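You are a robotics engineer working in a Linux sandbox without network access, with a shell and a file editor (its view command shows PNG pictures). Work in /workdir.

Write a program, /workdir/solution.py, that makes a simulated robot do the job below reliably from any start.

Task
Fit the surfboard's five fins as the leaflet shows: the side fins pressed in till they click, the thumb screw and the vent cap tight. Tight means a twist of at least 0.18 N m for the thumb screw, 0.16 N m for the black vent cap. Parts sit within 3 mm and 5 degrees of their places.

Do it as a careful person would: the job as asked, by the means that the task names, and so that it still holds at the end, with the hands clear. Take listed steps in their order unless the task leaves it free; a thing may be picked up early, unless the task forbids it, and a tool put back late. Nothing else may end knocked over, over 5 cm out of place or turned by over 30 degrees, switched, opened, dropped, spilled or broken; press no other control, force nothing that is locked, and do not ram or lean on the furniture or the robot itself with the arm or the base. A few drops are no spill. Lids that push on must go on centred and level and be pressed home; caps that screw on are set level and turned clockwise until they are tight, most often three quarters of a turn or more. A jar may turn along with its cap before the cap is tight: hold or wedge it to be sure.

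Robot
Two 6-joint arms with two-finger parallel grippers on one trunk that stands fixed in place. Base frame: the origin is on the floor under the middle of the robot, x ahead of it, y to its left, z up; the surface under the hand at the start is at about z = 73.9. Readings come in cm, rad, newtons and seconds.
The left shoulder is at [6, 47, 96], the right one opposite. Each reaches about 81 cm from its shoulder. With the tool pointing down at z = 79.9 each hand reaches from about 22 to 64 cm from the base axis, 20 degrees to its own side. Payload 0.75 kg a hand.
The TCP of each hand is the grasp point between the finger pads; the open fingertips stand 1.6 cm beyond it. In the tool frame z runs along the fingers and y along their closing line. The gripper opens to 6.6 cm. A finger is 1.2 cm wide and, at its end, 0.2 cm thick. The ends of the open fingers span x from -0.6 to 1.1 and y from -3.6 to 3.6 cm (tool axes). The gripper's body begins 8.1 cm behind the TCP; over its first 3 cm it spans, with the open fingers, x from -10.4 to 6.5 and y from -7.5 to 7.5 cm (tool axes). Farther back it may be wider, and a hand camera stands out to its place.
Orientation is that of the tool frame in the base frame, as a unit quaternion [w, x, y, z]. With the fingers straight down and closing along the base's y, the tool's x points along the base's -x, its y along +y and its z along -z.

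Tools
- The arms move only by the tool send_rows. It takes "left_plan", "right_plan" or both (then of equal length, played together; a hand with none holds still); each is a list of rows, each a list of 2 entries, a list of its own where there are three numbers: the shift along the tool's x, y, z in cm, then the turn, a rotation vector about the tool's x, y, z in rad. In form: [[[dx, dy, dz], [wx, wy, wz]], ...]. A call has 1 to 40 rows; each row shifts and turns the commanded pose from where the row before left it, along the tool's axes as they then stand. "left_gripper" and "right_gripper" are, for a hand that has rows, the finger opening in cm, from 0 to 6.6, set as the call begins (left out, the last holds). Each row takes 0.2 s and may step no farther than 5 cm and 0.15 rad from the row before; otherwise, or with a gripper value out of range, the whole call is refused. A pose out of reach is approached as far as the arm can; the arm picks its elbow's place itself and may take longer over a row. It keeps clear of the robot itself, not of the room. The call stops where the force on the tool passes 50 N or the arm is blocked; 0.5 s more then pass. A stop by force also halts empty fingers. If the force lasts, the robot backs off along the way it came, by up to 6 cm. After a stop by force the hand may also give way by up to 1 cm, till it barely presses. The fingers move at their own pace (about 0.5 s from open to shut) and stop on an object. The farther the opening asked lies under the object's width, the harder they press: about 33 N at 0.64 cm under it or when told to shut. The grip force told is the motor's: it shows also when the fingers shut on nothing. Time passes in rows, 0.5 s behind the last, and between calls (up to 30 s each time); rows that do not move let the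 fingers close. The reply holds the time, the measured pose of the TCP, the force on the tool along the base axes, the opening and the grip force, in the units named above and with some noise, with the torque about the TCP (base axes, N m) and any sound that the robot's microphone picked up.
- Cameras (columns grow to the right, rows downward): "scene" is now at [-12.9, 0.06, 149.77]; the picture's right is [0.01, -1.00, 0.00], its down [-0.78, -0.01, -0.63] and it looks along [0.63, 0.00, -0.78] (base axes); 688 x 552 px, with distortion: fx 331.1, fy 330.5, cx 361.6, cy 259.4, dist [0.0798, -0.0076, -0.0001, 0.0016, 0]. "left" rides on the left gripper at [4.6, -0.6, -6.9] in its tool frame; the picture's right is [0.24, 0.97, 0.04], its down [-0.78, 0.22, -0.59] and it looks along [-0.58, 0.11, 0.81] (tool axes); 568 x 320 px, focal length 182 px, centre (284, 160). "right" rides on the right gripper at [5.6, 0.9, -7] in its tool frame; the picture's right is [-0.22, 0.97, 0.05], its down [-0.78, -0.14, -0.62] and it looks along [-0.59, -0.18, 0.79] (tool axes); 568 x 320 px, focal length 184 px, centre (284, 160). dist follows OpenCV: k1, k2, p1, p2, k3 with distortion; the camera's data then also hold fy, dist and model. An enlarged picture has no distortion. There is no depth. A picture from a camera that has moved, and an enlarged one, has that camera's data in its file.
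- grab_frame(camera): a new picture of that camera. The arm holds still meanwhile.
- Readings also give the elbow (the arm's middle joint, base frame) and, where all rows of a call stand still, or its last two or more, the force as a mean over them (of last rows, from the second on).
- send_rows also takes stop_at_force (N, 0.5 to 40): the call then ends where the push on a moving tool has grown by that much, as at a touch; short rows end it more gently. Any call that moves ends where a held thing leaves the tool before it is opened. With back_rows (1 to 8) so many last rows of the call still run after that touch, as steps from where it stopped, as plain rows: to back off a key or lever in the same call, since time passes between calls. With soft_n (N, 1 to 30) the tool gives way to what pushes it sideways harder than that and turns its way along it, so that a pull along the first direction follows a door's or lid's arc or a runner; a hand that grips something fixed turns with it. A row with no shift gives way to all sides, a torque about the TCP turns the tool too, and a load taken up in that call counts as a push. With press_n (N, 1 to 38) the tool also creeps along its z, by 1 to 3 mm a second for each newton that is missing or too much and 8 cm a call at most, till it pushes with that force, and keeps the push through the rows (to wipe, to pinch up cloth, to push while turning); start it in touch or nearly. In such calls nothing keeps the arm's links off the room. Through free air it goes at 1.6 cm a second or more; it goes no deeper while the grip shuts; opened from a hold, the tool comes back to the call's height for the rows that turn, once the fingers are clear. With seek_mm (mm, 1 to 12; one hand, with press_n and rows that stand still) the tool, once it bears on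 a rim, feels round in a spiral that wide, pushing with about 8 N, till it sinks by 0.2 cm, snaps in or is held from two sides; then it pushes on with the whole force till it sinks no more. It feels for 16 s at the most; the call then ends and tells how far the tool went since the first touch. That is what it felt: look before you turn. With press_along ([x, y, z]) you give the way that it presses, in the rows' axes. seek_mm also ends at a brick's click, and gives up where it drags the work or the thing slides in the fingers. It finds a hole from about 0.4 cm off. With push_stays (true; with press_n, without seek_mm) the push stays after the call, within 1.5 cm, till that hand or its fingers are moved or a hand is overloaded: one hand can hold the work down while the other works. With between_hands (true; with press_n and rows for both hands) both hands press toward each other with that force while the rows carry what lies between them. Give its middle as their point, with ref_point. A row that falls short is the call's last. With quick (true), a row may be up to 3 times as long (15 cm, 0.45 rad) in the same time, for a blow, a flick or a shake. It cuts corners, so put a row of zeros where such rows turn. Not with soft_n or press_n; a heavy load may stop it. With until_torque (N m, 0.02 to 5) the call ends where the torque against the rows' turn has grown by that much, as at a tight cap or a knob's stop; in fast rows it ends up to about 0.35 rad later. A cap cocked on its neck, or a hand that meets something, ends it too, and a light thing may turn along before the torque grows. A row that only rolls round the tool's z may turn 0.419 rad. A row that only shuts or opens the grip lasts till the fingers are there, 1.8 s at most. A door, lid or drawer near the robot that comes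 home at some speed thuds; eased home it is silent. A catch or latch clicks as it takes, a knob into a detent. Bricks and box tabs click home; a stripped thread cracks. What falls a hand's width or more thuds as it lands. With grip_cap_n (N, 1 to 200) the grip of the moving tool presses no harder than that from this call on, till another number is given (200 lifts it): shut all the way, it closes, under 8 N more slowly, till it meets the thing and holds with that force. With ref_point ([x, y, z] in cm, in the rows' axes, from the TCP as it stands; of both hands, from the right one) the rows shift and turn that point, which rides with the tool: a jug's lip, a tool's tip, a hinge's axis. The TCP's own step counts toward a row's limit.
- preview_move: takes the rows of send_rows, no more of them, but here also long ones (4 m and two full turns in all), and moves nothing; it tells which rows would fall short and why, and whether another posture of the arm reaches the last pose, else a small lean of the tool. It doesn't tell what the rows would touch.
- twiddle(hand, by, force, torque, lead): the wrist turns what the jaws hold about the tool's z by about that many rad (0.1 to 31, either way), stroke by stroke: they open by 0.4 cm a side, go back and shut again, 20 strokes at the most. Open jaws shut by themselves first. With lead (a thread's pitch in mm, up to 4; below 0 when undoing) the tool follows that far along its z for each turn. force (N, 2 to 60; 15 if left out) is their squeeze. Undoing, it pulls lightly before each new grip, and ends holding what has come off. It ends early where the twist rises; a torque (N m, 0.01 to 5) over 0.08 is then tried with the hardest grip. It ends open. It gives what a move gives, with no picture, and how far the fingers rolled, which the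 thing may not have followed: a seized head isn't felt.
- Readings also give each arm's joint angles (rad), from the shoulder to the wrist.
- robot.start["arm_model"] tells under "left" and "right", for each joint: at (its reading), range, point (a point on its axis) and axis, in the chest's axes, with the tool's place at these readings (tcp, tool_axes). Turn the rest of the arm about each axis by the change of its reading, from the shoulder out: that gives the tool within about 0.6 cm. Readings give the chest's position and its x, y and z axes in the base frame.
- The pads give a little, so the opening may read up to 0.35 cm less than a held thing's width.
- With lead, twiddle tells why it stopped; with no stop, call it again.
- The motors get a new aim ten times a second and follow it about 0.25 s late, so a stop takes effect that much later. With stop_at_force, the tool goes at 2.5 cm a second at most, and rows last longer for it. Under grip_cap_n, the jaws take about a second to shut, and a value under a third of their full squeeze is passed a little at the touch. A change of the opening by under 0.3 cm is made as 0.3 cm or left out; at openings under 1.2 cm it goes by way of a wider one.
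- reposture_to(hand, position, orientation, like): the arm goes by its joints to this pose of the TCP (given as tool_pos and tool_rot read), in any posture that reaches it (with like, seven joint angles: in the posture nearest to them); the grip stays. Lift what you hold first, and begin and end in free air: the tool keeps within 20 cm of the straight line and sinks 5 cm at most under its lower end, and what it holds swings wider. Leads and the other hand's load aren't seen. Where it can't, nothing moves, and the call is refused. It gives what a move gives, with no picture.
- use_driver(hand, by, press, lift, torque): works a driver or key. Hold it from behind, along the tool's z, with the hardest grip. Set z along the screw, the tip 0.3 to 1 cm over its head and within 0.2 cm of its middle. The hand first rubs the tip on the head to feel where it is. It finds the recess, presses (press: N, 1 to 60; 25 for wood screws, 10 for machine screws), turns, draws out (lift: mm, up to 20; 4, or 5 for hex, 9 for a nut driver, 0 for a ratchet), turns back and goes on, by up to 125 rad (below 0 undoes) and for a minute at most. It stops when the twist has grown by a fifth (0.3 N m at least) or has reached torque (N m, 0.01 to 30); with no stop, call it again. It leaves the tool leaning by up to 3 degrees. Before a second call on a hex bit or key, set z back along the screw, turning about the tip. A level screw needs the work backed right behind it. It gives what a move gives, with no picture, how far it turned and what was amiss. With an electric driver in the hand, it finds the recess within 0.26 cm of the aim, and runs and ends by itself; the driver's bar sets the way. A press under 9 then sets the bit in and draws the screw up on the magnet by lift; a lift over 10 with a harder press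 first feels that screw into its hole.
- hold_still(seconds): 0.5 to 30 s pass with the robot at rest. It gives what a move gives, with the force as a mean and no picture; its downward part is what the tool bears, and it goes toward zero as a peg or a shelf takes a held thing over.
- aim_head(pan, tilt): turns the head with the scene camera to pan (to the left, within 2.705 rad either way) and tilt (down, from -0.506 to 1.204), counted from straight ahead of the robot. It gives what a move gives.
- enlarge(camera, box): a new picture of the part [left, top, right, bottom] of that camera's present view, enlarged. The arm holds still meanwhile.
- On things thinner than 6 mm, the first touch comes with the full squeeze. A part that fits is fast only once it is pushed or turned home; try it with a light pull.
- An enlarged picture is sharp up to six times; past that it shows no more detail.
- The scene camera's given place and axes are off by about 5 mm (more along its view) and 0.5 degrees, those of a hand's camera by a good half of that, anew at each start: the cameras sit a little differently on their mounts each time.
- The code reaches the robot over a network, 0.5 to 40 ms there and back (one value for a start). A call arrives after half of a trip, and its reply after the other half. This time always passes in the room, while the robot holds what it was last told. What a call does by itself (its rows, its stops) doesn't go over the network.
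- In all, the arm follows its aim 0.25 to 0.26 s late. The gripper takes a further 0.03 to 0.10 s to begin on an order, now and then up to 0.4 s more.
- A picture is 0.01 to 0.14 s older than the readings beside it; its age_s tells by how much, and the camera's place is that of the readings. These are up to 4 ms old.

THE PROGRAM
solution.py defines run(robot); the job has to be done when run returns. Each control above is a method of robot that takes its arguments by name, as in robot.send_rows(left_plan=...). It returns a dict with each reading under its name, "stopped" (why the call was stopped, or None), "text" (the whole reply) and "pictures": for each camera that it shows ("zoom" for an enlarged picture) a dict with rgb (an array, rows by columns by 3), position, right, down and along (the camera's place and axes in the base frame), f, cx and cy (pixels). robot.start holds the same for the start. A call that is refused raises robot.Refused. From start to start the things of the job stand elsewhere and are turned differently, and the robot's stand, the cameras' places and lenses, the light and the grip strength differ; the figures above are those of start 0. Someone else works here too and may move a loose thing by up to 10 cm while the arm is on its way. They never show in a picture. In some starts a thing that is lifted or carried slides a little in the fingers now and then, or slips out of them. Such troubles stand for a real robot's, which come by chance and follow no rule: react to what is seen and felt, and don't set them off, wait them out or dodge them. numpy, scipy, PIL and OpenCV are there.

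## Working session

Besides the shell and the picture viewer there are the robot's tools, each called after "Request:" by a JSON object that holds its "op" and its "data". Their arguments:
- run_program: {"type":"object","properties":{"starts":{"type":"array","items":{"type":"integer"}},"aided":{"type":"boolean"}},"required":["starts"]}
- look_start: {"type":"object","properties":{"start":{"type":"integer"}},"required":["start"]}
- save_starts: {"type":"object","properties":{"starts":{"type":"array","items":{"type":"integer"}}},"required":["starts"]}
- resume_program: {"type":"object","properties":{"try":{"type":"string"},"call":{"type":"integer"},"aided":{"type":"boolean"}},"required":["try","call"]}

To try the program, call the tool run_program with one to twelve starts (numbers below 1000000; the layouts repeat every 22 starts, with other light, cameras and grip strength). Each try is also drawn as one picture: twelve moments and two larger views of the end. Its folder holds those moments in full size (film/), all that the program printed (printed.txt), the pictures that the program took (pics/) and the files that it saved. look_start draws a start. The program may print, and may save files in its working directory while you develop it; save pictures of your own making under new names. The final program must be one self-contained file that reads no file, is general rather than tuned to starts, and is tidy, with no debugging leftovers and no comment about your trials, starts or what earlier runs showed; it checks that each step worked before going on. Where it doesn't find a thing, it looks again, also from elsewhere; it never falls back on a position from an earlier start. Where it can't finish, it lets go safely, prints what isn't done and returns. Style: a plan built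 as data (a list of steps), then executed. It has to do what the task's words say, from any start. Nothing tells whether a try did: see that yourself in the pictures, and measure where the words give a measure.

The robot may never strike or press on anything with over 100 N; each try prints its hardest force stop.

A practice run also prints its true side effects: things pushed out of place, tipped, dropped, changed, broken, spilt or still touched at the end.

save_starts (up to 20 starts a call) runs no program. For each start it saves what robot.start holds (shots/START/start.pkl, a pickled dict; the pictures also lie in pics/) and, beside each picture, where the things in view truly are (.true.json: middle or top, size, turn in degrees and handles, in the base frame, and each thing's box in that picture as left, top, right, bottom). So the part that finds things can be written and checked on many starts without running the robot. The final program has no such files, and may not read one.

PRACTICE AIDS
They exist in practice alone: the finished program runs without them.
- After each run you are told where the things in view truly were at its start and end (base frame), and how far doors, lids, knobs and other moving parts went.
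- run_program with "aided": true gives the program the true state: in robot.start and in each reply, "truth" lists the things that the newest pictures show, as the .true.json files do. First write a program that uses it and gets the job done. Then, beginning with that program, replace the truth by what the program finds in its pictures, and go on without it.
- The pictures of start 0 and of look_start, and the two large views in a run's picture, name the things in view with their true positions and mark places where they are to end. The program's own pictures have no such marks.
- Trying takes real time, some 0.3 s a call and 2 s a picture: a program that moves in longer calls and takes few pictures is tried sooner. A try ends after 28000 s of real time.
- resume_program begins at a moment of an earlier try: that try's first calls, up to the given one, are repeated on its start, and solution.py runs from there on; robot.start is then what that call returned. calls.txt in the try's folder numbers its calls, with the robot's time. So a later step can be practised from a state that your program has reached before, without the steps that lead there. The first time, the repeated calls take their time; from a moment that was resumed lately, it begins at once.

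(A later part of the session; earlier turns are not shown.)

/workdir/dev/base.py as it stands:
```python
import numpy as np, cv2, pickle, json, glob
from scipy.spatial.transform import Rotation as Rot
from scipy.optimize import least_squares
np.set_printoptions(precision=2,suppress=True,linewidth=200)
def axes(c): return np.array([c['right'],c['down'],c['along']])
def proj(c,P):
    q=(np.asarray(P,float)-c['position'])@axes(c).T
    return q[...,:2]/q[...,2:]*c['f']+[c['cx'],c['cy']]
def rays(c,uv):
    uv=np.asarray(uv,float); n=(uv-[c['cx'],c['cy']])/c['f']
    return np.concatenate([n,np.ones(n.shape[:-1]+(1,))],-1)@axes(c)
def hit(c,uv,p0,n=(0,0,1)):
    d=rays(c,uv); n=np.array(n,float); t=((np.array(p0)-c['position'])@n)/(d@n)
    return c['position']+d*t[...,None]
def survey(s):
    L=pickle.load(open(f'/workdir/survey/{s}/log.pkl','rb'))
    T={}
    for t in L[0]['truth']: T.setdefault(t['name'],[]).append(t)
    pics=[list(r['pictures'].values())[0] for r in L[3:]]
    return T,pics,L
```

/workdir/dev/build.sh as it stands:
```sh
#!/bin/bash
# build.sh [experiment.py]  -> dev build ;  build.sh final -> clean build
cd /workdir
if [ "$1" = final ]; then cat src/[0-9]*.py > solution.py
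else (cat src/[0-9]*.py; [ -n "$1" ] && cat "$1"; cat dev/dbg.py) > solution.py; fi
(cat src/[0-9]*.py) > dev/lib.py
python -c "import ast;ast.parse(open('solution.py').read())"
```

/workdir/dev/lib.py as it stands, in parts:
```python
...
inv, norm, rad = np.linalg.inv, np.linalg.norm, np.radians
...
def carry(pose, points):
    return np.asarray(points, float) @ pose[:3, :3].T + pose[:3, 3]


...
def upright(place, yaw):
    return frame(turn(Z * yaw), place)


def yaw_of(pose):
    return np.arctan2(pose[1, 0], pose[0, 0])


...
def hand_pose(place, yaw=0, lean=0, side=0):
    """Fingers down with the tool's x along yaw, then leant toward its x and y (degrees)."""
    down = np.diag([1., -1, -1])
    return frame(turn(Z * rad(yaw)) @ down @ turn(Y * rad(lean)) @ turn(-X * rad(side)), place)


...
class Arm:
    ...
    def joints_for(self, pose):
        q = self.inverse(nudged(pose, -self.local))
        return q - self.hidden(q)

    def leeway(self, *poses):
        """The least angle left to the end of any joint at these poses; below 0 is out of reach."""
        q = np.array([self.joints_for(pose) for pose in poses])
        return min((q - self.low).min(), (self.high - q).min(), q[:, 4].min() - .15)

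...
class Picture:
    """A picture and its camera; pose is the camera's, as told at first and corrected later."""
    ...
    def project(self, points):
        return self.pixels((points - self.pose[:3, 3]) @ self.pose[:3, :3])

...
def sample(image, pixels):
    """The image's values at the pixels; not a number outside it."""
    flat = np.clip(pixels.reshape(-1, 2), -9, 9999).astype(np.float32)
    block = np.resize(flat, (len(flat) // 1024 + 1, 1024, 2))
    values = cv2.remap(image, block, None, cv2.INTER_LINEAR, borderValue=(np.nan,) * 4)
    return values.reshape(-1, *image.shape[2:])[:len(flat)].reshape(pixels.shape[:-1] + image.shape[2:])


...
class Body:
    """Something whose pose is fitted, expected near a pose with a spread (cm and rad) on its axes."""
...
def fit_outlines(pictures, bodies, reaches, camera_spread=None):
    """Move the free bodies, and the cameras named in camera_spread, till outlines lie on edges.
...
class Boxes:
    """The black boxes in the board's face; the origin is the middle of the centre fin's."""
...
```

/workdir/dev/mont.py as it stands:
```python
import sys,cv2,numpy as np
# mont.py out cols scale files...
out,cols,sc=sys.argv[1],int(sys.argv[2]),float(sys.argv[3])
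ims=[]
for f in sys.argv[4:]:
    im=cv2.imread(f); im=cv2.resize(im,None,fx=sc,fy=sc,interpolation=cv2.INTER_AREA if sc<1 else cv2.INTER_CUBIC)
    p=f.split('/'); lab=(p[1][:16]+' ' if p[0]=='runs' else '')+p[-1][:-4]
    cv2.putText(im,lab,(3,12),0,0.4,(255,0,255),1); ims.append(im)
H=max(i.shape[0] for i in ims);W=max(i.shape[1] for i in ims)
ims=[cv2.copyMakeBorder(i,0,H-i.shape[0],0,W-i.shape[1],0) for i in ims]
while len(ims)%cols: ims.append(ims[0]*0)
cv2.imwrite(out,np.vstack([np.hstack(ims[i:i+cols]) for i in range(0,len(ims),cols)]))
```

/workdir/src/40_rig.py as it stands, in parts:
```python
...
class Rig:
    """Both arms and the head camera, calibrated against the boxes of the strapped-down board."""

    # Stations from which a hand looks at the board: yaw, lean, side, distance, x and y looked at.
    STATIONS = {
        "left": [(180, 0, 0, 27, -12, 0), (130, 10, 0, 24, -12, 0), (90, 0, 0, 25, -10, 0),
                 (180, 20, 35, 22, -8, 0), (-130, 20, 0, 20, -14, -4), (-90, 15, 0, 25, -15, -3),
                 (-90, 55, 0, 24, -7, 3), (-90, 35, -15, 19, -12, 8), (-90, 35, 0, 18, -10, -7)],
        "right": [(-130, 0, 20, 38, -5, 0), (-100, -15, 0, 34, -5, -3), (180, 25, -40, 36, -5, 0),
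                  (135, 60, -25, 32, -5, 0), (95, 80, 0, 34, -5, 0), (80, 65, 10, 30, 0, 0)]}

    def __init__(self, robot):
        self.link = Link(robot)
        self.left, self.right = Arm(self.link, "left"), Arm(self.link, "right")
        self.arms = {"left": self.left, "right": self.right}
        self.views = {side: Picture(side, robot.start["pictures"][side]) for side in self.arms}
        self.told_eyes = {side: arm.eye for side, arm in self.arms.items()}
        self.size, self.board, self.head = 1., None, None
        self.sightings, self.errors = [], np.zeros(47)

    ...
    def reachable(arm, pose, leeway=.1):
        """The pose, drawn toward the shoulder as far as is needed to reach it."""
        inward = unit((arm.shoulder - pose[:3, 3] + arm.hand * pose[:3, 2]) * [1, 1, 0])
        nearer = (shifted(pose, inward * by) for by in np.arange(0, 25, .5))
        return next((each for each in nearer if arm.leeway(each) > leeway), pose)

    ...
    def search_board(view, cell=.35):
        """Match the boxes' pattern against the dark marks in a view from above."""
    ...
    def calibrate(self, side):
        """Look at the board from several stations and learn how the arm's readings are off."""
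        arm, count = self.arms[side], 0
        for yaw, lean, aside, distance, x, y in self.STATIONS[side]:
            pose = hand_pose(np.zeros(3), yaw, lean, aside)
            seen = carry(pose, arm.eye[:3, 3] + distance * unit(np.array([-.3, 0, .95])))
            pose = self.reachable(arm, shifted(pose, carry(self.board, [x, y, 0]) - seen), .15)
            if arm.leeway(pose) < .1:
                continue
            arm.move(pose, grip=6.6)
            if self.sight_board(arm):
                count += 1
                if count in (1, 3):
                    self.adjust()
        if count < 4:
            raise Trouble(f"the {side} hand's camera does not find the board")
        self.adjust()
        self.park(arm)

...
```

View /workdir/pics/a.png

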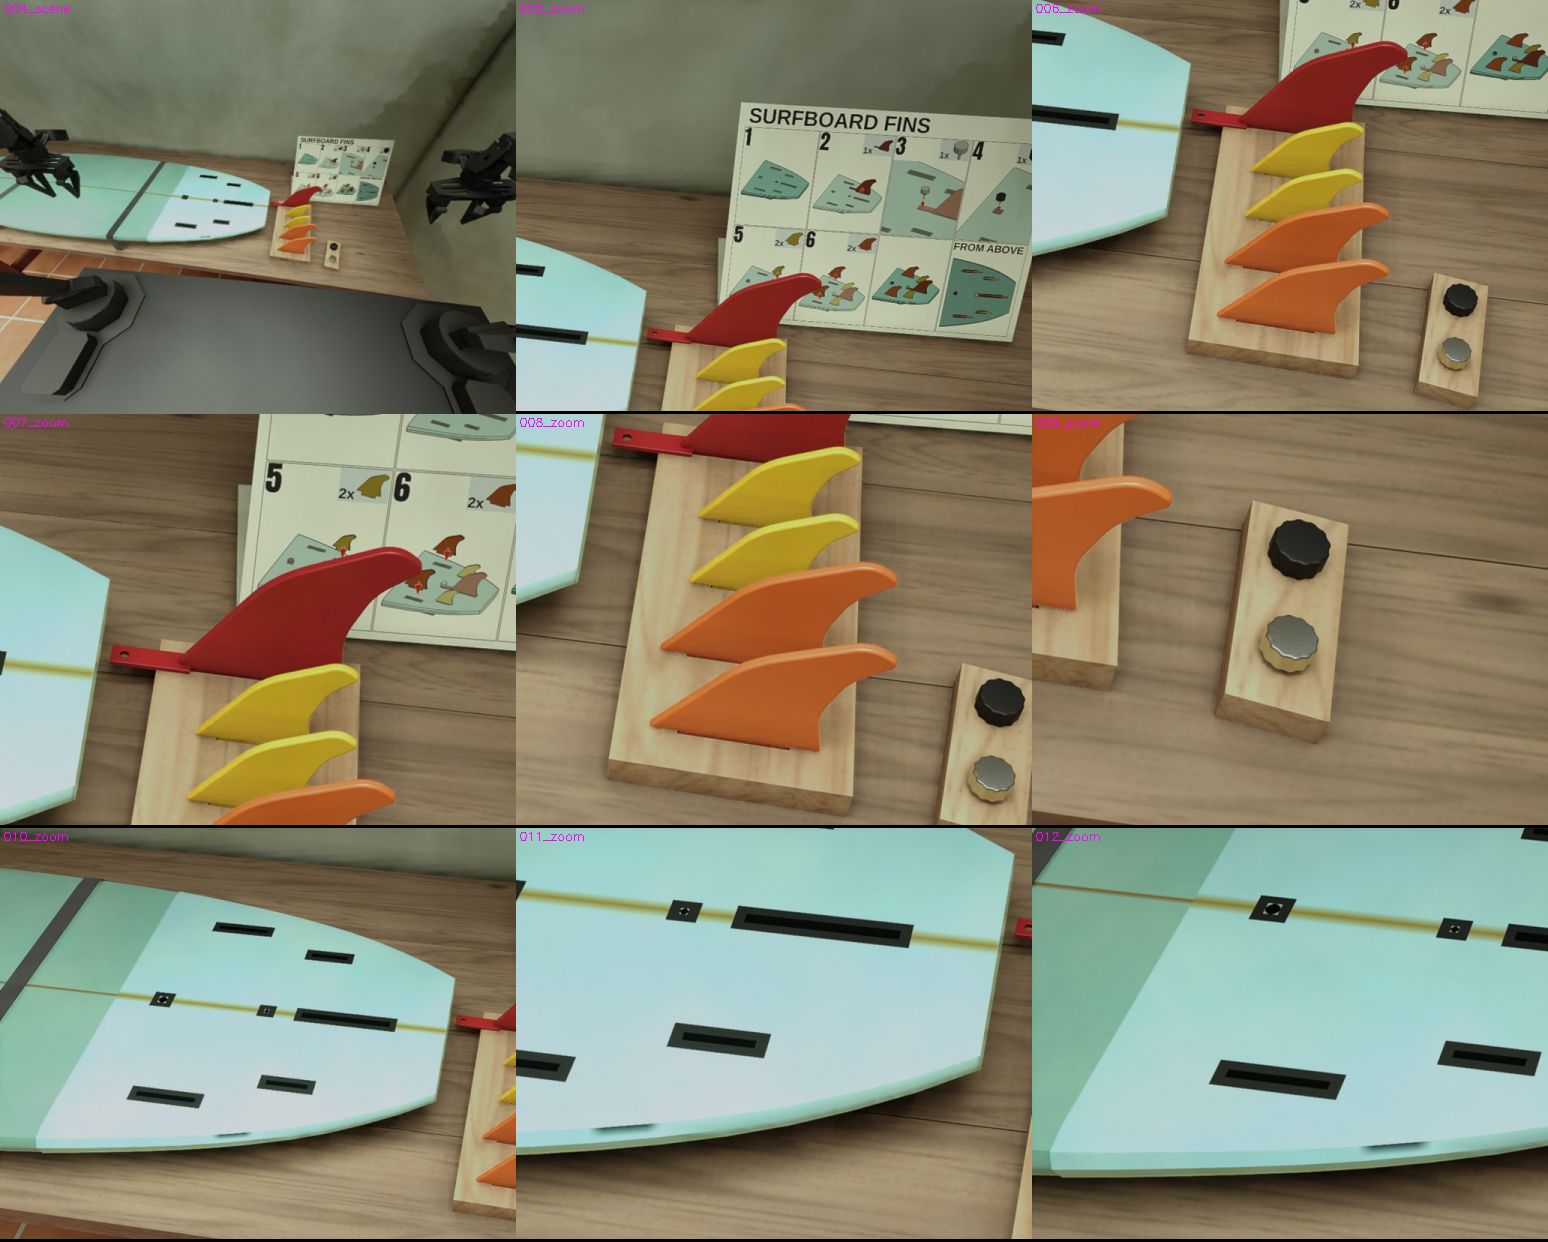

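```bash
cd /workdir && python - <<'E'
import re
p='src/40_rig.py'; s=open(p).read()
a=s.index('    # Stations from which'); b=s.index('    def __init__')
s=s[:a]+'''    # Stations from which a hand looks at the board: the place from the centre box, yaw, lean, side.
    STATIONS = {
        "left": [((-8, 12, 19), 180, 0, 0), ((-3, 15, 18), 130, 10, 0), ((0, 17, 17), 90, 0, 0),
                 ((-6, 14, 17), 180, 5, -30), ((-3, 12, 15), -130, 20, 0), ((-2, 14, 18), -90, 15, 0),
                 ((2, 18, 14), -90, 55, 0), ((6, 18, 13), -90, 35, -15), ((-7, 14, 11), -90, 35, 0)],
        "right": [((-15, -21, 22), -135, 0, 0), ((-11, -17, 21), -90, -10, 0), ((-9, -18, 23), 180, 0, 25),
                  ((-8, -16, 24), 135, 45, 15), ((-6, -13, 25), 90, 75, 0), ((-3, -12, 22), 90, 55, 0),
                  ((-12, -14, 24), 70, 65, 15)]}

'''+s[b:]
a=s.index('        for yaw, lean, aside'); b=s.index('            if arm.leeway(pose) < .1')
s=s[:a]+'''        for place, *angles in self.STATIONS[side]:
            pose = self.reachable(arm, hand_pose(self.board[:3, 3] + place, *angles), .15)
'''+s[b:]
open(p,'w').write(s)
E
cat > dev/t.py <<'E'
from lib import *
import pickle
np.set_printoptions(precision=3,suppress=True,linewidth=200)
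class R: start=pickle.load(open('../shots/3/start.pkl','rb'))
r=Rig(R)
for B in ([51,16,82.7],[48,26,82.7]):
  r.board=upright(B,rad(-90))
  for s,a in r.arms.items():
    for place,*ang in r.STATIONS[s]:
        p0=hand_pose(r.board[:3,3]+place,*ang); pose = r.reachable(a,p0, .15)
        v=r.views[s]; v.pose=pose@a.eye; px=v.project(carry(r.board,Boxes(1).points)); ok=((px>0)&(px<v.size)).all(1)
        print(s[0],ang,p0[:3,3].round(0),pose[:3,3].round(0),a.joints_for(pose).round(2),round(a.leeway(pose),2),'low',carry(pose,[[-10.4,0,-8.1],[0,7.5,-8.1],[0,-7.5,-8.1],[0,3.6,1.6],[0,-3.6,1.6],[7,0,-6]])[:,2].min().round(0),ok.mean().round(2),px[ok].mean(0).round())
E
dev/build.sh dev/e1.py && cd dev && python t.py
```

```text
l [180, 0, 0] [ 43.  28. 102.] [ 43.  28. 102.] [ 0.47  0.2   1.46 -0.    1.48  0.47] 0.61 low 100.0 0.94 [242. 105.]
l [130, 10, 0] [ 48.  31. 101.] [ 48.  31. 101.] [ 0.4   0.43  1.15 -0.08  1.71 -0.48] 0.38 low 99.0 0.87 [249. 135.]
l [90, 0, 0] [ 51.  33. 100.] [ 51.  33. 100.] [ 0.3   0.4   1.23 -0.    1.52 -1.27] 0.58 low 98.0 0.91 [259. 116.]
l [180, 5, -30] [ 45.  30. 100.] [ 45.  30. 100.] [0.17 0.21 1.61 0.54 1.35 0.07] 0.75 low 97.0 1.0 [296. 112.]
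l [-130, 20, 0] [48. 28. 98.] [48. 28. 98.] [0.29 0.46 1.24 0.32 1.59 1.14] 0.51 low 96.0 0.89 [233. 115.]
l [-90, 15, 0] [ 49.  30. 101.] [ 49.  30. 101.] [0.27 0.31 1.36 0.26 1.41 1.81] 0.69 low 99.0 0.75 [253.  87.]
l [-90, 55, 0] [53. 34. 97.] [53. 34. 97.] [-0.07  0.49  1.47  0.98  1.4   1.21] 0.66 low 93.0 1.0 [265. 127.]
l [-90, 35, -15] [57. 34. 96.] [57. 34. 96.] [0.04 0.41 1.49 0.69 1.02 1.39] 0.74 low 94.0 0.92 [339. 106.]
l [-90, 35, 0] [44. 30. 94.] [44. 30. 94.] [0.15 0.2  1.86 0.69 1.09 1.38] 0.94 low 92.0 0.74 [209. 112.]
r [-135, 0, 0] [ 36.  -5. 105.] [ 36.  -5. 105.] [0.95 0.64 0.65 0.   1.85 0.17] 0.25 low 103.0 1.0 [377. 189.]
r [-90, -10, 0] [ 40.  -1. 104.] [ 39.  -2. 104.] [ 0.9   0.77  0.46  0.11  1.77 -0.64] 0.19 low 102.0 1.0 [270. 180.]
r [180, 0, 25] [ 42.  -2. 106.] [ 42.  -2. 106.] [0.79 0.61 0.74 0.3  1.48 0.81] 0.47 low 103.0 0.83 [358.  88.]
r [135, 45, 15] [ 43.   0. 107.] [ 43.   0. 107.] [0.66 0.8  0.52 0.79 1.57 1.67] 0.24 low 105.0 1.0 [375.  71.]
r [90, 75, 0] [ 45.   3. 108.] [ 45.   3. 108.] [0.67 0.53 1.25 1.4  0.88 1.52] 0.62 low 100.0 1.0 [338. 140.]
r [90, 55, 0] [ 48.   4. 105.] [ 48.   4. 105.] [0.69 0.73 0.78 0.81 1.06 2.06] 0.41 low 101.0 1.0 [307.  86.]
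r [70, 65, 15] [ 39.   2. 107.] [ 39.   2. 107.] [ 1.    0.22  1.66 -0.48  0.13 -2.76] -0.02 low 101.0 1.0 [273. 118.]
l [180, 0, 0] [ 40.  38. 102.] [ 40.  38. 102.] [ 0.26 -0.02  1.73 -0.    1.42  0.26] 0.68 low 100.0 0.94 [242. 105.]
l [130, 10, 0] [ 45.  41. 101.] [ 45.  41. 101.] [ 0.21  0.22  1.47 -0.11  1.59 -0.66] 0.51 low 99.0 0.87 [249. 135.]
l [90, 0, 0] [ 48.  43. 100.] [ 48.  43. 100.] [ 0.1   0.22  1.49 -0.    1.43 -1.48] 0.67 low 98.0 0.91 [259. 116.]
l [180, 5, -30] [ 42.  40. 100.] [ 42.  40. 100.] [-0.08  0.1   1.76  0.52  1.44 -0.16] 0.66 low 97.0 1.0 [296. 112.]
l [-130, 20, 0] [45. 38. 98.] [45. 38. 98.] [0.09 0.29 1.5  0.28 1.56 0.93] 0.54 low 96.0 0.89 [233. 115.]
l [-90, 15, 0] [ 46.  40. 101.] [ 46.  40. 101.] [0.05 0.15 1.58 0.27 1.4  1.57] 0.69 low 99.0 0.75 [253.  87.]
l [-90, 55, 0] [50. 44. 97.] [50. 44. 97.] [-0.29  0.46  1.53  0.9   1.56  1.07] 0.54 low 93.0 1.0 [265. 127.]
l [-90, 35, -15] [54. 44. 96.] [54. 44. 96.] [-0.19  0.34  1.6   0.71  1.13  1.18] 0.81 low 94.0 0.92 [339. 106.]
l [-90, 35, 0] [41. 40. 94.] [41. 40. 94.] [-0.13  0.11  1.98  0.65  1.21  1.16] 0.88 low 92.0 0.74 [209. 112.]
r [-135, 0, 0] [ 33.   5. 105.] [ 30.  -0. 105.] [1.09 0.73 0.5  0.   1.92 0.31] 0.18 low 103.0 1.0 [386. 202.]
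r [-90, -10, 0] [ 37.   9. 104.] [ 33.   3. 104.] [ 1.04  0.77  0.45  0.09  1.76 -0.51] 0.18 low 102.0 1.0 [267. 196.]
r [180, 0, 25] [ 39.   8. 106.] [ 37.   5. 106.] [0.95 0.74 0.5  0.25 1.54 0.99] 0.22 low 103.0 0.83 [371.  92.]
r [135, 45, 15] [ 40.  10. 107.] [ 37.   7. 107.] [0.83 0.81 0.5  0.74 1.47 1.79] 0.22 low 105.0 0.92 [398.  66.]
r [90, 75, 0] [ 42.  13. 108.] [ 42.  13. 108.] [0.85 0.73 0.9  1.24 0.74 1.78] 0.42 low 100.0 1.0 [338. 140.]
r [90, 55, 0] [ 45.  14. 105.] [ 43.  12. 105.] [0.85 0.87 0.53 0.67 1.04 2.29] 0.25 low 101.0 0.97 [312.  75.]
r [70, 65, 15] [ 36.  12. 107.] [ 36.  12. 107.] [ 1.16  0.46  1.28 -0.7   0.33 -2.49] 0.18 low 101.0 1.0 [273. 118.]
```

```bash
cd /workdir && sed -i 's/((-12, -14, 24), 70, 65, 15)/((-7, -14, 24), 80, 62, -15)/' src/40_rig.py && dev/build.sh dev/e1.py && cd dev && python t.py | grep '80, 62' && cat > t2.py <<'E'
from lib import *
import base,time
np.set_printoptions(precision=3,suppress=True,linewidth=200)
for s in range(22):
    T,pics,L=base.survey(s)
    v=Picture('scene',pics[0]); t=time.time()
    size,B=Rig.search_board(v)
    p=Picture('scene',pics[6]); b=Body(Boxes(size),B,(2,2,4,.01,.01,.1)); fit_outlines([p],[b],(1,.7,.4,.2))
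    h=T['fin holder'][0]
    print(s,round(size,3),round(max(h['size'])/30,3),B[:3,3],b.pose[:3,3],np.degrees(yaw_of(b.pose)).round(1),b.seen,round(time.time()-t,1))
E
python t2.py
```

```text
r [80, 62, -15] [ 44.   2. 107.] [ 44.   2. 107.] [0.66 0.56 1.09 1.07 1.05 1.89] 0.59 low 101.0 1.0 [354.  89.]
r [80, 62, -15] [ 41.  12. 107.] [ 41.  12. 107.] [0.84 0.8  0.66 0.92 1.01 2.19] 0.34 low 101.0 1.0 [354.  89.]
0 0.91 0.937 [47.486 22.465 82.8  ] [47.234 22.151 83.104] -87.6 {'scene': np.float64(1.0)} 0.9
1 0.935 0.94 [47.844 21.19  82.8  ] [48.558 21.609 81.968] -87.3 {'scene': np.float64(0.9942857142857143)} 0.9
2 0.935 0.947 [50.    18.735 82.8  ] [49.743 18.623 83.284] -89.1 {'scene': np.float64(0.9971428571428571)} 0.9
3 1.01 1.01 [52.866 15.982 82.8  ] [53.348 15.873 82.564] -92.9 {'scene': np.float64(1.0)} 1.0
4 1.035 1.017 [52.125 14.341 82.8  ] [52.959 14.891 81.971] -92.4 {'scene': np.float64(0.9885714285714285)} 0.9
5 0.935 0.963 [47.787 18.755 82.8  ] [47.762 18.76  83.024] -85.3 {'scene': np.float64(0.9914285714285714)} 1.0
6 1.06 1.057 [52.783 16.216 82.8  ] [52.168 16.01  83.125] -88.8 {'scene': np.float64(0.9971428571428571)} 1.0
7 0.985 1.0 [51.05  15.135 82.8  ] [50.078 14.797 84.034] -89.9 {'scene': np.float64(0.9971428571428571)} 1.0
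8 1.035 1.03 [51.8   17.858 82.8  ] [51.472 17.881 83.156] -94.5 {'scene': np.float64(0.9971428571428571)} 1.0
9 0.985 0.99 [49.177 19.734 82.8  ] [49.139 19.789 82.961] -83.6 {'scene': np.float64(1.0)} 1.0
10 1.01 1.037 [51.75 17.71 82.8 ] [51.04  17.52  83.661] -89.1 {'scene': np.float64(0.98)} 0.9
11 0.985 0.973 [53.191 17.24  82.8  ] [54.465 17.862 81.767] -91.3 {'scene': np.float64(0.9885714285714285)} 0.9
12 0.935 0.95 [45.687 25.755 82.8  ] [45.948 26.145 82.355] -86.2 {'scene': np.float64(1.0)} 0.9
13 0.91 0.93 [48.821 13.38  82.8  ] [49.514 13.619 82.331] -85.1 {'scene': np.float64(0.9885714285714285)} 0.9
14 0.96 0.973 [50.   16.06 82.8 ] [49.232 15.646 83.617] -90.1 {'scene': np.float64(0.9857142857142858)} 0.9
15 0.96 0.97 [55.298 16.765 82.8  ] [54.643 16.633 83.237] -93.0 {'scene': np.float64(0.9885714285714285)} 0.9
16 0.96 0.96 [51.4  16.41 82.8 ] [51.115 16.204 83.052] -90.0 {'scene': np.float64(0.9971428571428571)} 0.9
17 0.985 0.977 [52.8   17.235 82.8  ] [53.017 17.435 82.53 ] -90.9 {'scene': np.float64(0.9885714285714285)} 0.9
18 1.06 1.067 [48.197 22.562 82.8  ] [48.036 22.491 83.156] -83.1 {'scene': np.float64(0.9828571428571429)} 0.9
19 0.96 0.98 [51.002 20.615 82.8  ] [50.132 20.02  83.901] -87.4 {'scene': np.float64(0.9942857142857143)} 0.9
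20 0.885 0.923 [49.794 13.604 82.8  ] [49.161 13.314 83.525] -94.1 {'scene': np.float64(0.9942857142857143)} 0.9
21 0.935 0.957 [50.113 19.805 82.8  ] [49.94  19.609 83.076] -93.6 {'scene': np.float64(0.9942857142857143)} 0.9
```

Request:
{"op": "run_program", "data": {"starts": [3], "aided": true}}

```text
start 3: the program ran to its end; ended at 275 s after 186 calls; force stops 0; side effects: fin screw holder is still touched; picture: runs/009_start3/film.png
truly, at the start (base frame, cm): red centre fin middle [59.4, -8.5, 82.2], turned -94.0 degrees; orange fin middle [34.5, -8.8, 81.2], turned -94.0 degrees; orange fin middle [40.6, -9.2, 81.2], turned -94.0 degrees; yellow fin middle [46.6, -9.4, 79.8], turned -94.0 degrees; yellow fin middle [52.7, -9.8, 79.8], turned -94.0 degrees; thumb screw middle [32.6, -23.1, 76.3], turned -63.0 degrees; black vent cap middle [38.5, -24.4, 76.3], turned -124.0 degrees; screw holder middle [35.6, -23.7, 74.9], turned -102.0 degrees; fin holder middle [46.7, -8.4, 75.0], turned -94.0 degrees
truly, at the end (base frame, cm): red centre fin middle [52.1, -7.6, 77.4], turned -77.0 degrees; orange fin middle [34.2, -8.6, 81.2], turned -94.0 degrees; orange fin middle [44.6, -9.6, 80.8], turned -115.0 degrees; yellow fin middle [47.1, -9.3, 79.9], turned -94.0 degrees; yellow fin middle [49.4, -11.7, 76.7], turned -58.0 degrees; thumb screw middle [32.9, -22.7, 79.3], turned -62.0 degrees; black vent cap middle [38.8, -23.8, 79.3], turned -122.0 degrees; screw holder middle [35.8, -23.4, 77.9], turned -101.0 degrees; fin holder middle [46.3, -8.2, 75.0], turned -94.0 degrees; leaflet middle [75.3, -28.3, 86.5], turned -91.0 degrees
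```

```bash
cd /workdir && cat runs/009_start3/out.txt | cut -c1-260; ls runs/009_start3/pics/*.png | xargs -n1 basename | tr '\n' ' '
```

```text
size 100.32 board [52.6 14.96 82.97][-92.9 0. 0. ] bench 74.04 head [ 1.66 -0.86 -0.4 -1.04 0.45 -0.18]
left off [-0.68 -0.05 -0.25 2.94 0.34 -0. ] flex [-0. 0.02 -0.05 0.03 -0.19 -0. ] eye [-0.09 0.19 0.18][-0.2 -0.3 -0. ]
right off [ 1.38 0.42 -0.23 -4.91 0.38 -0.2 ] flex [ 0. 0. -0.01 -0.01 0.11 -0. ] eye [0.07 0.02 0.19][-0.2 0.2 -0. ]
res scene [ 0.04 -0.12 0.1 ][0. 0.1 0. ] 1.17
res left [0.04 0. 0.03][-0. -0.1 -0. ] 1.13
res left [-0. 0.1 0. ][-0.2 -0.1 0. ] 1.46
res left [-0.12 0.08 -0.02][-0.2 -0.2 0.1] 2.05
res left [0.02 0.07 0.01][-0.2 -0. -0. ] 1.34
res left [ 0.04 -0.01 0.02][-0.1 0. 0.1] 1.20
res left [ 0.04 0.03 -0.02][-0.1 0.1 -0. ] 1.32
res left [-0.02 0. -0.04][-0.1 0.1 0. ] 1.03
res left [-0.01 -0.02 -0.03][0.1 0.1 0. ] 1.09
res left [-0.01 -0.03 0. ][-0.1 0. -0.1] 1.45
res right [-0.13 -0.15 0.9 ][-0.5 0.5 0. ] 4.13
res right [0.01 0.02 0.05][-0.1 0.1 -0.1] 1.05
res right [-2.03 0.53 2.46][-2.8 -1.4 -1.1] 27.52
res right [-0.17 0.05 -0.04][-0. -0.2 -0.2] 2.62
res right [ 0.07 -0.04 -0.06][ 0.1 0.1 -0.1] 1.26
res right [ 0.05 -0.09 -0.1 ][ 0.2 -0.1 0.1] 2.02
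res right [-0.02 0.03 -0.04][0. 0. 0.1] 1.19
0.34 [0.26 0.81 1.13 1.05 1.06 1.49]
[-0.02 -0. 0.13][-0.1 -0.1 0.3]
#67 at r [ 58.84 -16.73 88.27] lead [ 4 -16 4 3 1 -3] F [8.2, 2.2, -1.8] T [-0.04, 0.04, 0.11] w 3.49 0.00
#70 held r [ 58.8 -16.74 88.34] lead [ 4 -16 4 3 1 -3] F [8.7, 1.0, 0.1] T [0.14, 0.06, 0.05] w 0.74 32.60
#71 lift r [ 58.9 -16.8 91.52] lead [ 4 -16 1 3 2 -1] F [1.1, 0.9, -4.7] T [-0.06, -0.05, -0.08] w 0.74 33.20
#92 back r [ 59.07 -16.52 89.92] lead [-4 16 14 -3 -7 -6] F [0.5, -0.8, 2.9] T [-0.16, 0.1, 0.1] w 0.74 32.90
[-0.24 -0.21 -1.52][-0.9 1.1 0.1]
0.40 [0.37 0.74 1.45 1.22 0.85 1.28]
[0.04 0.09 0.8 ][ 0.6 -0.6 -0.1]
#106 at r [ 52.44 -13.04 82.65] lead [ -3 -16 -3 8 -4 -1] F [0.2, -0.5, -1.5] T [0.0, 0.01, 0.07] w 3.46 0.10
#109 held r [ 52.46 -13.02 82.68] lead [ -3 -16 -3 8 -4 -1] F [0.4, 1.1, -1.2] T [-0.05, -0.01, 0.06] w 0.00 23.00
#110 lift r [ 52.28 -13.14 86.55] lead [ -2 -16 -9 7 0 6] F [0.6, 0.5, -3.2] T [0.0, -0.06, -0.06] w 0.00 22.60
#129 back r [ 52.3 -13.17 83.02] lead [-1 6 6 8 -7 -6] F [-2.1, -0.7, 1.9] T [0.0, 0.03, 0.1] w 0.00 22.50
[0.18 0.23 0.43][ 0.3 -0.6 -0.2]
0.57 [0.47 0.4 2. 1.45 0.72 1.05]
[-0.08 0. -0.06][-0.3 0.2 0.3]
#143 at r [ 40.35 -13.99 86.26] lead [ -4 -11 7 -5 -3 4] F [4.1, 2.1, -3.6] T [0.09, 0.06, 0.06] w 3.49 0.00
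#146 held r [ 40.26 -14. 86.27] lead [ -4 -11 7 -5 -3 4] F [3.3, 1.0, 0.2] T [0.05, 0.21, 0.09] w 0.58 32.90
#147 lift r [ 40.3 -14.02 90.01] lead [ -1 -16 -8 -8 0 6] F [-0.3, 0.5, -4.3] T [-0.06, -0.01, -0.11] w 0.58 32.80
#168 back r [ 40.63 -13.61 87.58] lead [ 3 16 14 -8 -7 -6] F [-2.1, -4.4, 18.1] T [-0.06, 0.22, 0.12] w 0.58 32.90
[-0.37 -0.38 -1.38][-1.7 0.4 0.9]
#181 holder r [ 35.65 -23.64 75.97] lead [ -4 -10 13 3 -5 -6] F [3.6, 1.9, -0.4] T [-0.08, 0.0, 0.0] w 4.96 33.00
#184 lift r [ 35.83 -23.65 78.98] lead [ -3 -14 1 1 -2 -6] F [-0.2, -0.2, -4.5] T [0.09, -0.09, -0.04] w 4.96 32.70
[([35.8, -23.4, 77.9], -101.0, 0, [76.7, 79.1]), ([46.3, -8.2, 75.0], -94.0, 0, [73.7, 76.3])]
cpu 7.12
000_left.png 000_right.png 000_scene.png 005_scene.png 006_zoom.png 008_left.png 009_zoom.png 012_left.png 013_zoom.png 015_left.png 016_zoom.png 019_left.png 020_zoom.png 022_left.png 023_zoom.png 026_left.png 027_zoom.png 029_left.png 030_zoom.png 032_left.png 033_zoom.png 036_left.png 037_zoom.png 042_right.png 043_zoom.png 046_right.png 047_zoom.png 049_right.png 050_zoom.png 053_right.png 054_zoom.png 056_right.png 057_zoom.png 059_right.png 060_zoom.png 063_right.png 064_zoom.png 080_right.png 081_zoom.png 088_zoom.png 090_zoom.png 094_zoom.png 096_zoom.png 100_zoom.png 101_right.png 127_right.png 128_zoom.png 134_zoom.png 136_zoom.png 140_zoom.png 142_zoom.png 146_zoom.png 147_right.png 169_right.png 170_zoom.png 176_zoom.png 178_zoom.png 182_zoom.png 184_zoom.png 188_zoom.png 189_right.png 205_right.png 212_right.png 213_zoom.png 215_right.png 216_zoom.png 
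```

View /workdir/runs/009_start3/film.png

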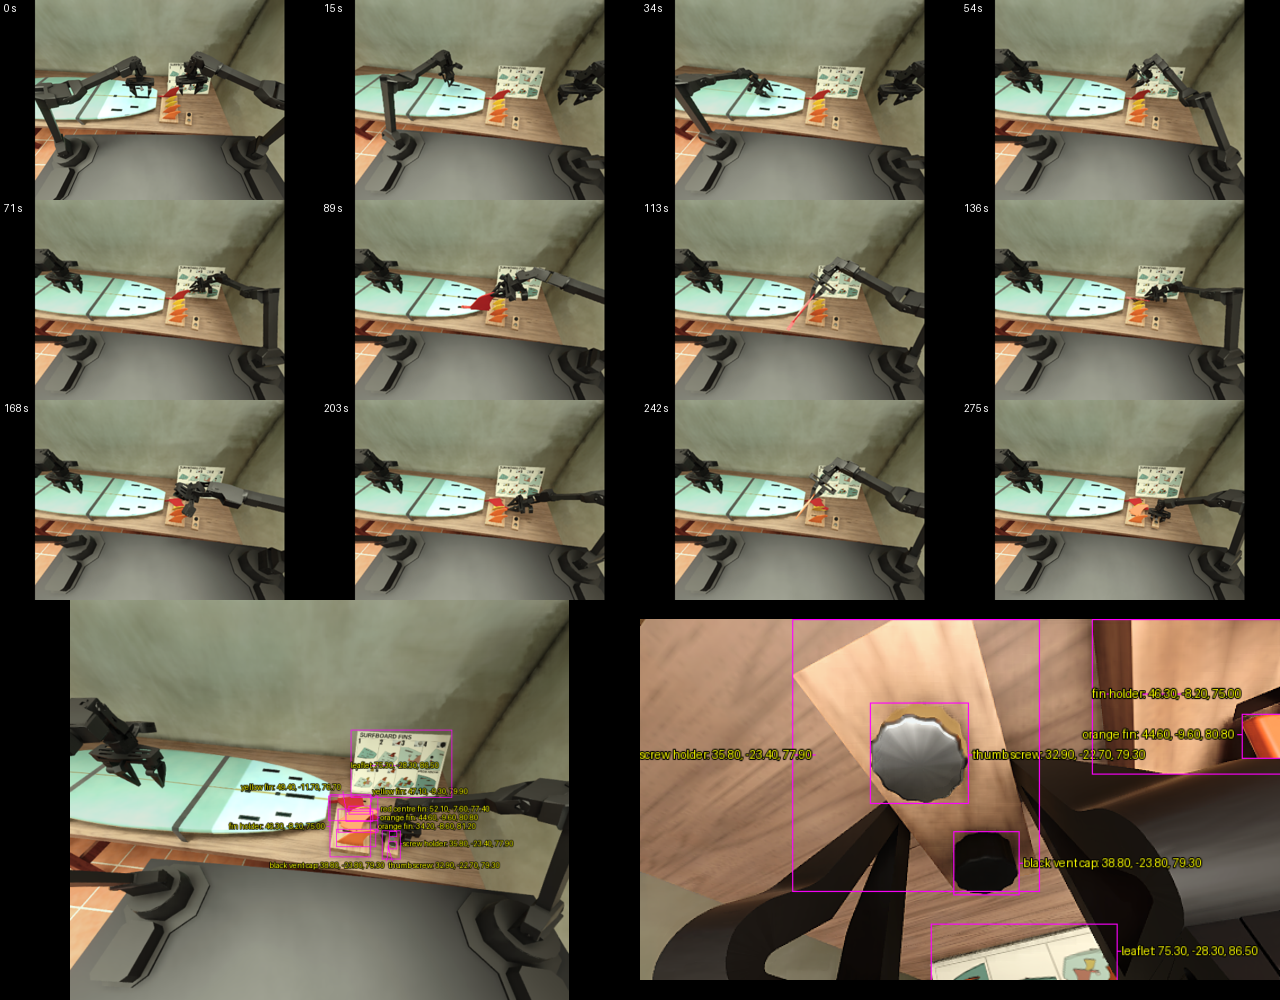

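```bash
cd /workdir && P=runs/009_start3/pics; python dev/mont.py pics/a.png 4 0.55 $P/080_right.png $P/081_zoom.png $P/088_zoom.png $P/090_zoom.png $P/094_zoom.png $P/096_zoom.png $P/100_zoom.png $P/101_right.png $P/169_right.png $P/170_zoom.png $P/176_zoom.png $P/178_zoom.png $P/182_zoom.png $P/184_zoom.png $P/188_zoom.png $P/189_right.png
```

```text
(no output)
```

View /workdir/pics/a.png

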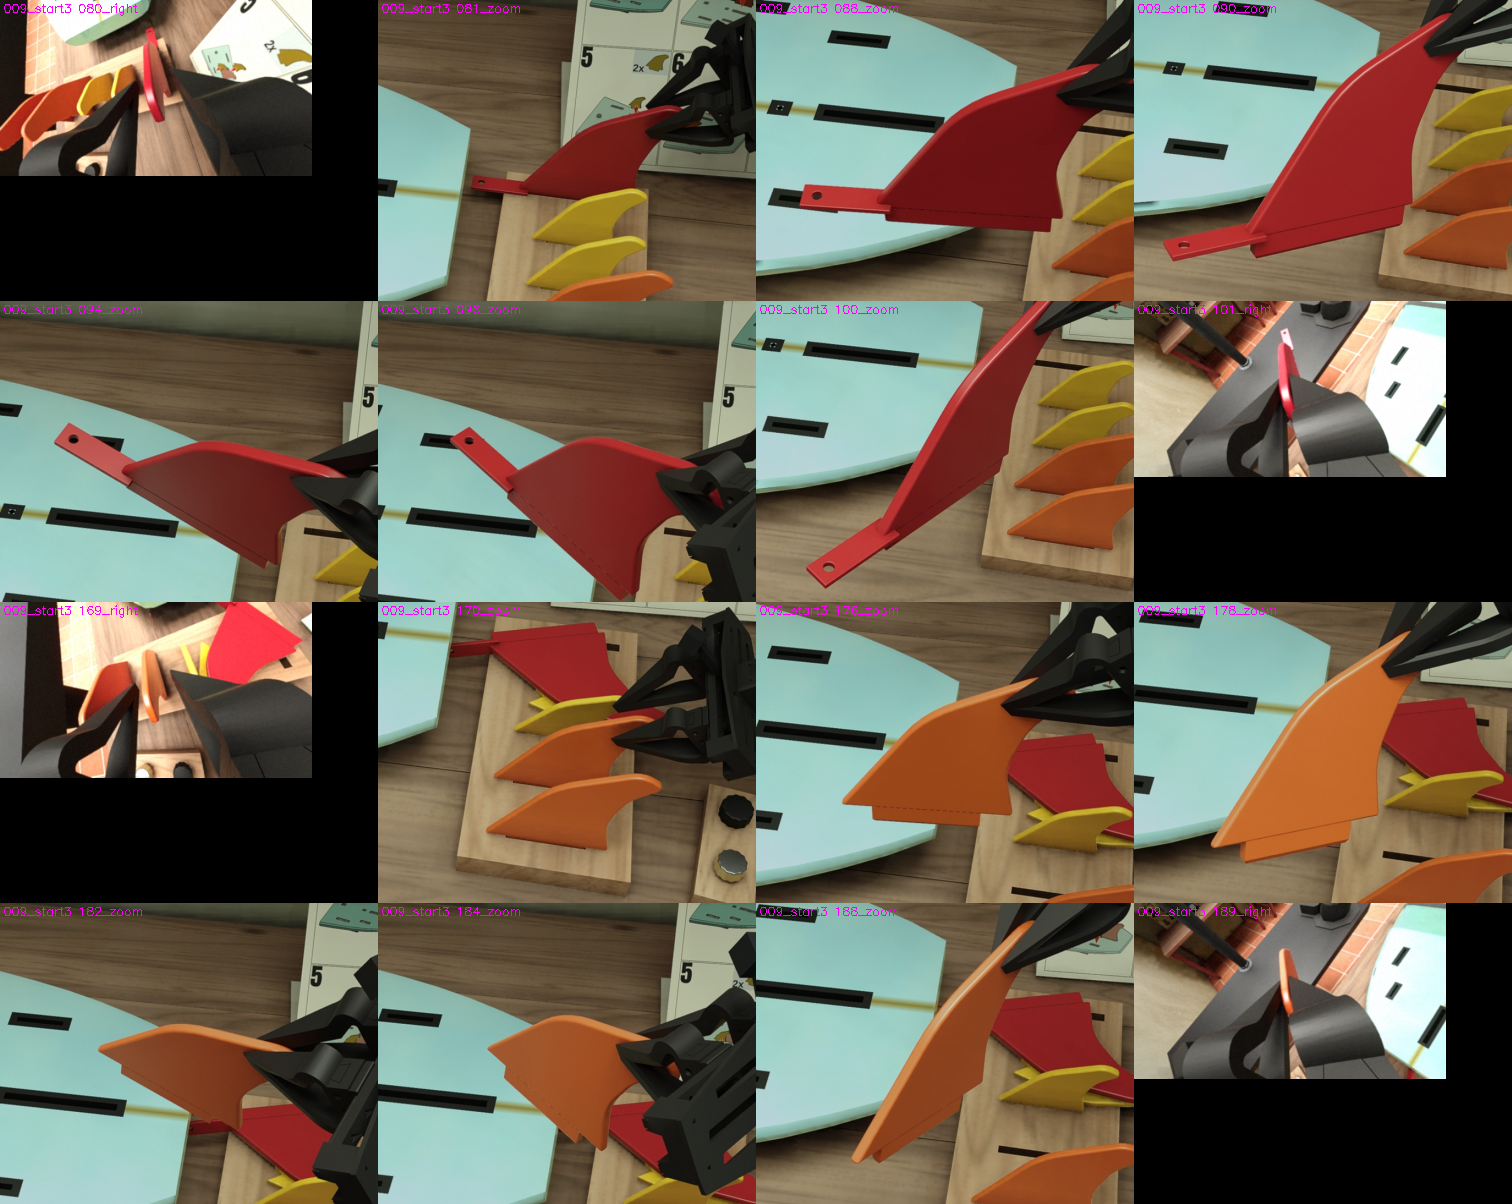

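```bash
cd /workdir && P=runs/009_start3/pics; python dev/mont.py pics/a.png 2 1.15 $P/090_zoom.png $P/100_zoom.png $P/178_zoom.png $P/188_zoom.png
```

```text
(no output)
```

View /workdir/pics/a.png

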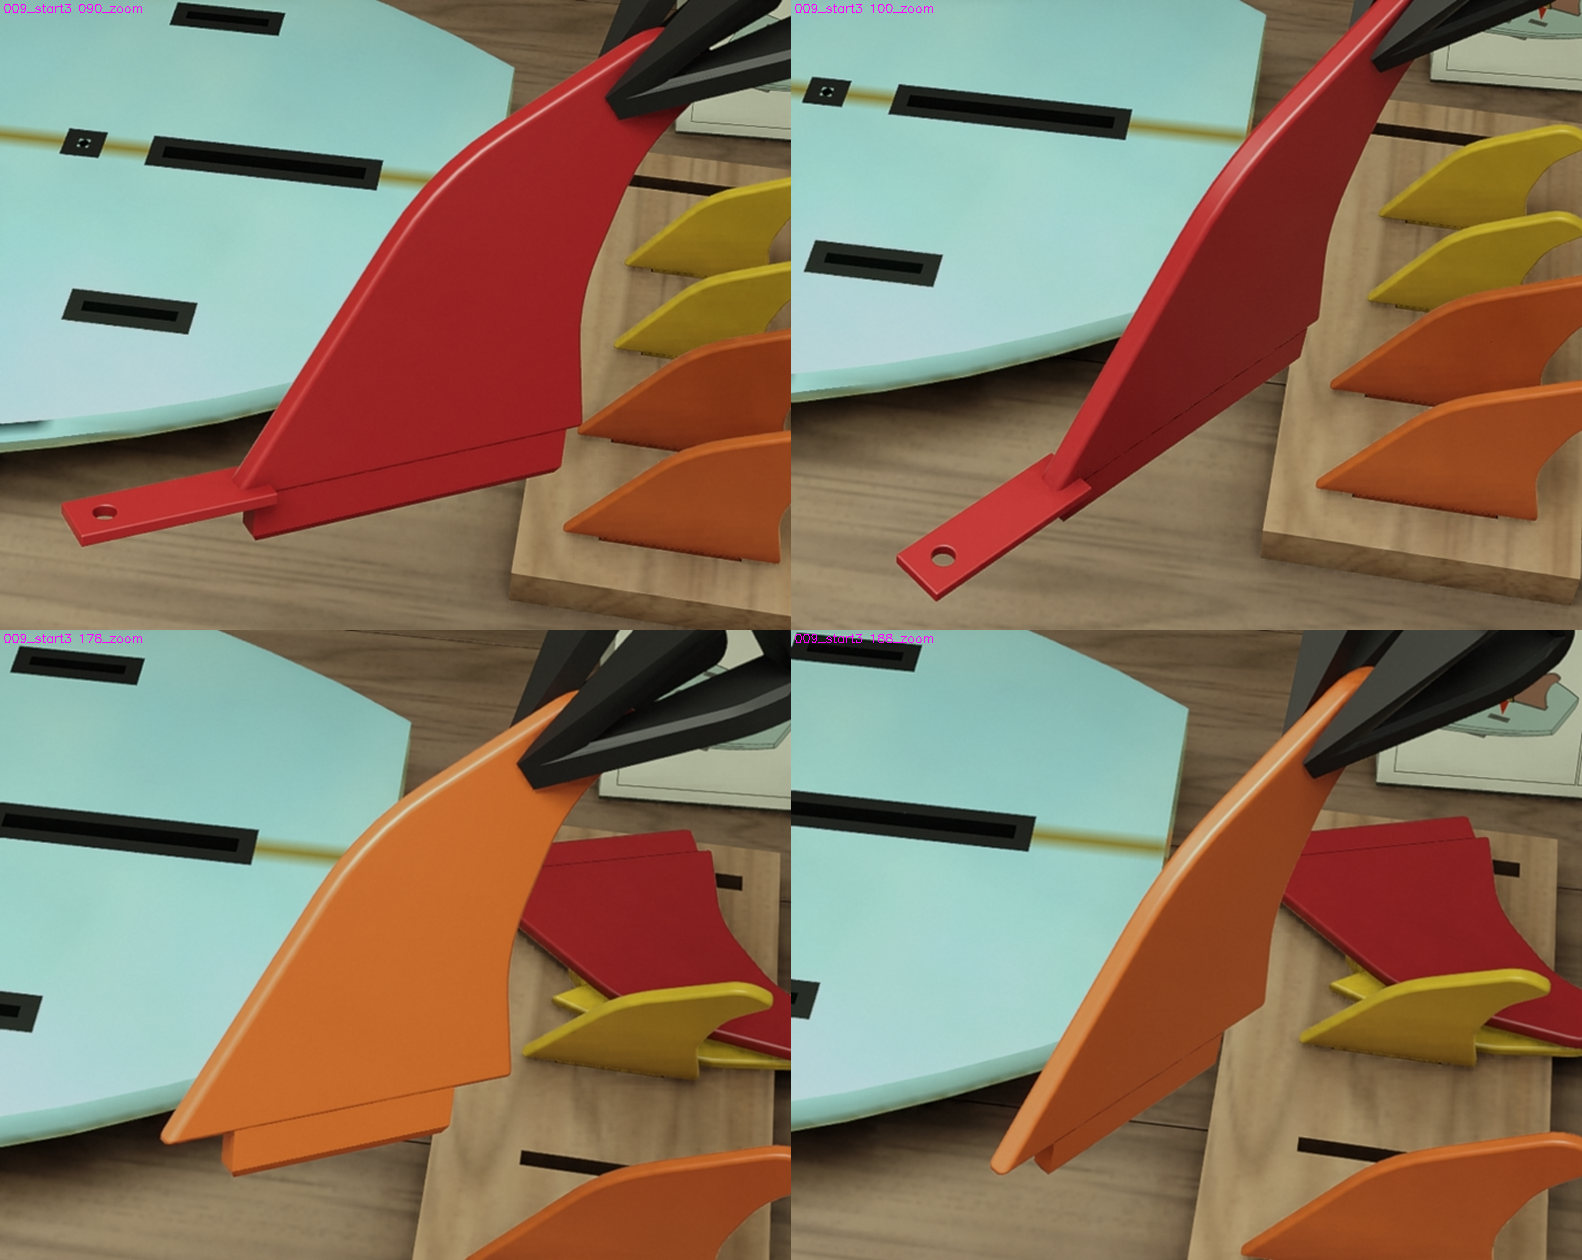

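```bash
cd /workdir/dev && cat > ld.py <<'E'
from lib import *
import pickle
np.set_printoptions(precision=3,suppress=True,linewidth=220)
def load(run):
    return pickle.load(open(f'/workdir/runs/{run}/log.pkl','rb'))
def pic(L,n,pose=None):
    name,kw,r=L['log'][n-1]
    d=dict(list(r['pictures'].values())[0]); d['rgb']=cv2.imdecode(d['rgb'],1)
    p=Picture(kw['camera'],d); p.n=n
    if pose is not None: p.pose=pose
    return p
def g6(v): return str(np.asarray(v[:3]).round(2)) + str(np.degrees(v[3:]).round(1))
def p6(M): return str(M[:3, 3].round(2)) + str(Rotation.from_matrix(M[:3, :3]).as_euler('ZYX', True).round(1))
def save(name,ims,cols=2,sc=1):
    ims=[np.nan_to_num(i).clip(0,255).astype(np.uint8) for i in ims]
    H=max(i.shape[0] for i in ims);W=max(i.shape[1] for i in ims)
    ims=[cv2.copyMakeBorder(i,0,H-i.shape[0],0,W-i.shape[1],0) for i in ims]
    while len(ims)%cols: ims.append(ims[0]*0)
    im=np.vstack([np.hstack(ims[i:i+cols]) for i in range(0,len(ims),cols)])[...,::-1]
    if sc!=1: im=cv2.resize(im,None,fx=sc,fy=sc,interpolation=cv2.INTER_AREA)
    cv2.imwrite('/workdir/pics/'+name,im)
E
cat > f1.py <<'E'
from ld import *
import base
L=load('009_start3'); keep,size,board,head=pickle.load(open('../runs/009_start3/keep.pkl','rb'))
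ims=[]
def rect(p,F,y):
    xs=np.arange(-11,11,.03); zs=np.arange(8,-8.5,-.03)
    g=np.stack(np.broadcast_arrays(xs,y,zs[:,None]),-1)
    im=np.nan_to_num(sample(p.rgb,p.project(carry(F,g)))).copy()
    for k in range(-10,11,2):
        c=int((k+11)/.03); im[:,c]=.6*im[:,c]+100; cv2.putText(im,str(k),(c,12),0,.4,(255,255,255))
    for k in range(-8,8,2):
        c=int((8-k)/.03); im[c]=.6*im[c]+100; cv2.putText(im,str(k),(0,c),0,.4,(255,255,255))
    return im
for i in (1,13):
    t,G,P,n,pp,tt=keep[i]; print(t,tt)
    F=P@inv(G)@upright(t['centre'],rad(t['yaw'])); p=pic(L,n,pp)
    ims.append(rect(p,F,np.sign(carry(inv(F),pp[:3,3])[1])*.2))
T,pics,_=base.survey(3)
for t,k in ((T['orange fin'][0],4),(T['yellow fin'][0],4)):
    print(t); F=upright(t['centre'],rad(t['yaw'])); p=Picture('scene',pics[k]); p.pose=head
    ims.append(rect(p,F,0.))
save('a.png',ims)
E
python f1.py
```

```text
{'name': 'red centre fin', 'centre': [59.4, -8.5, 82.2], 'size': [20.5, 1.8, 15.0], 'yaw': -94.0, 'tilt': 0, 'foot_top_z': [74.7, 89.8]} [([20.5, 4.2, 110.8], -59.0, 24, [101.0, 120.6])]
{'name': 'orange fin', 'centre': [40.6, -9.2, 81.2], 'size': [13.6, 0.7, 12.6], 'yaw': -94.0, 'tilt': 0, 'foot_top_z': [74.9, 87.5]} [([34.2, -8.6, 81.2], -94.0, 0, [74.9, 87.5]), ([22.8, 1.3, 110.4], -59.0, 25, [102.9, 118.0])]
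{'name': 'orange fin', 'centre': [34.5, -8.8, 81.2], 'size': [13.6, 0.7, 12.6], 'yaw': -94.0, 'tilt': 0, 'foot_top_z': [74.9, 87.5]}
{'name': 'yellow fin', 'centre': [46.6, -9.4, 79.8], 'size': [10.3, 0.7, 9.9], 'yaw': -94.0, 'tilt': 0, 'foot_top_z': [74.9, 84.8]}
```

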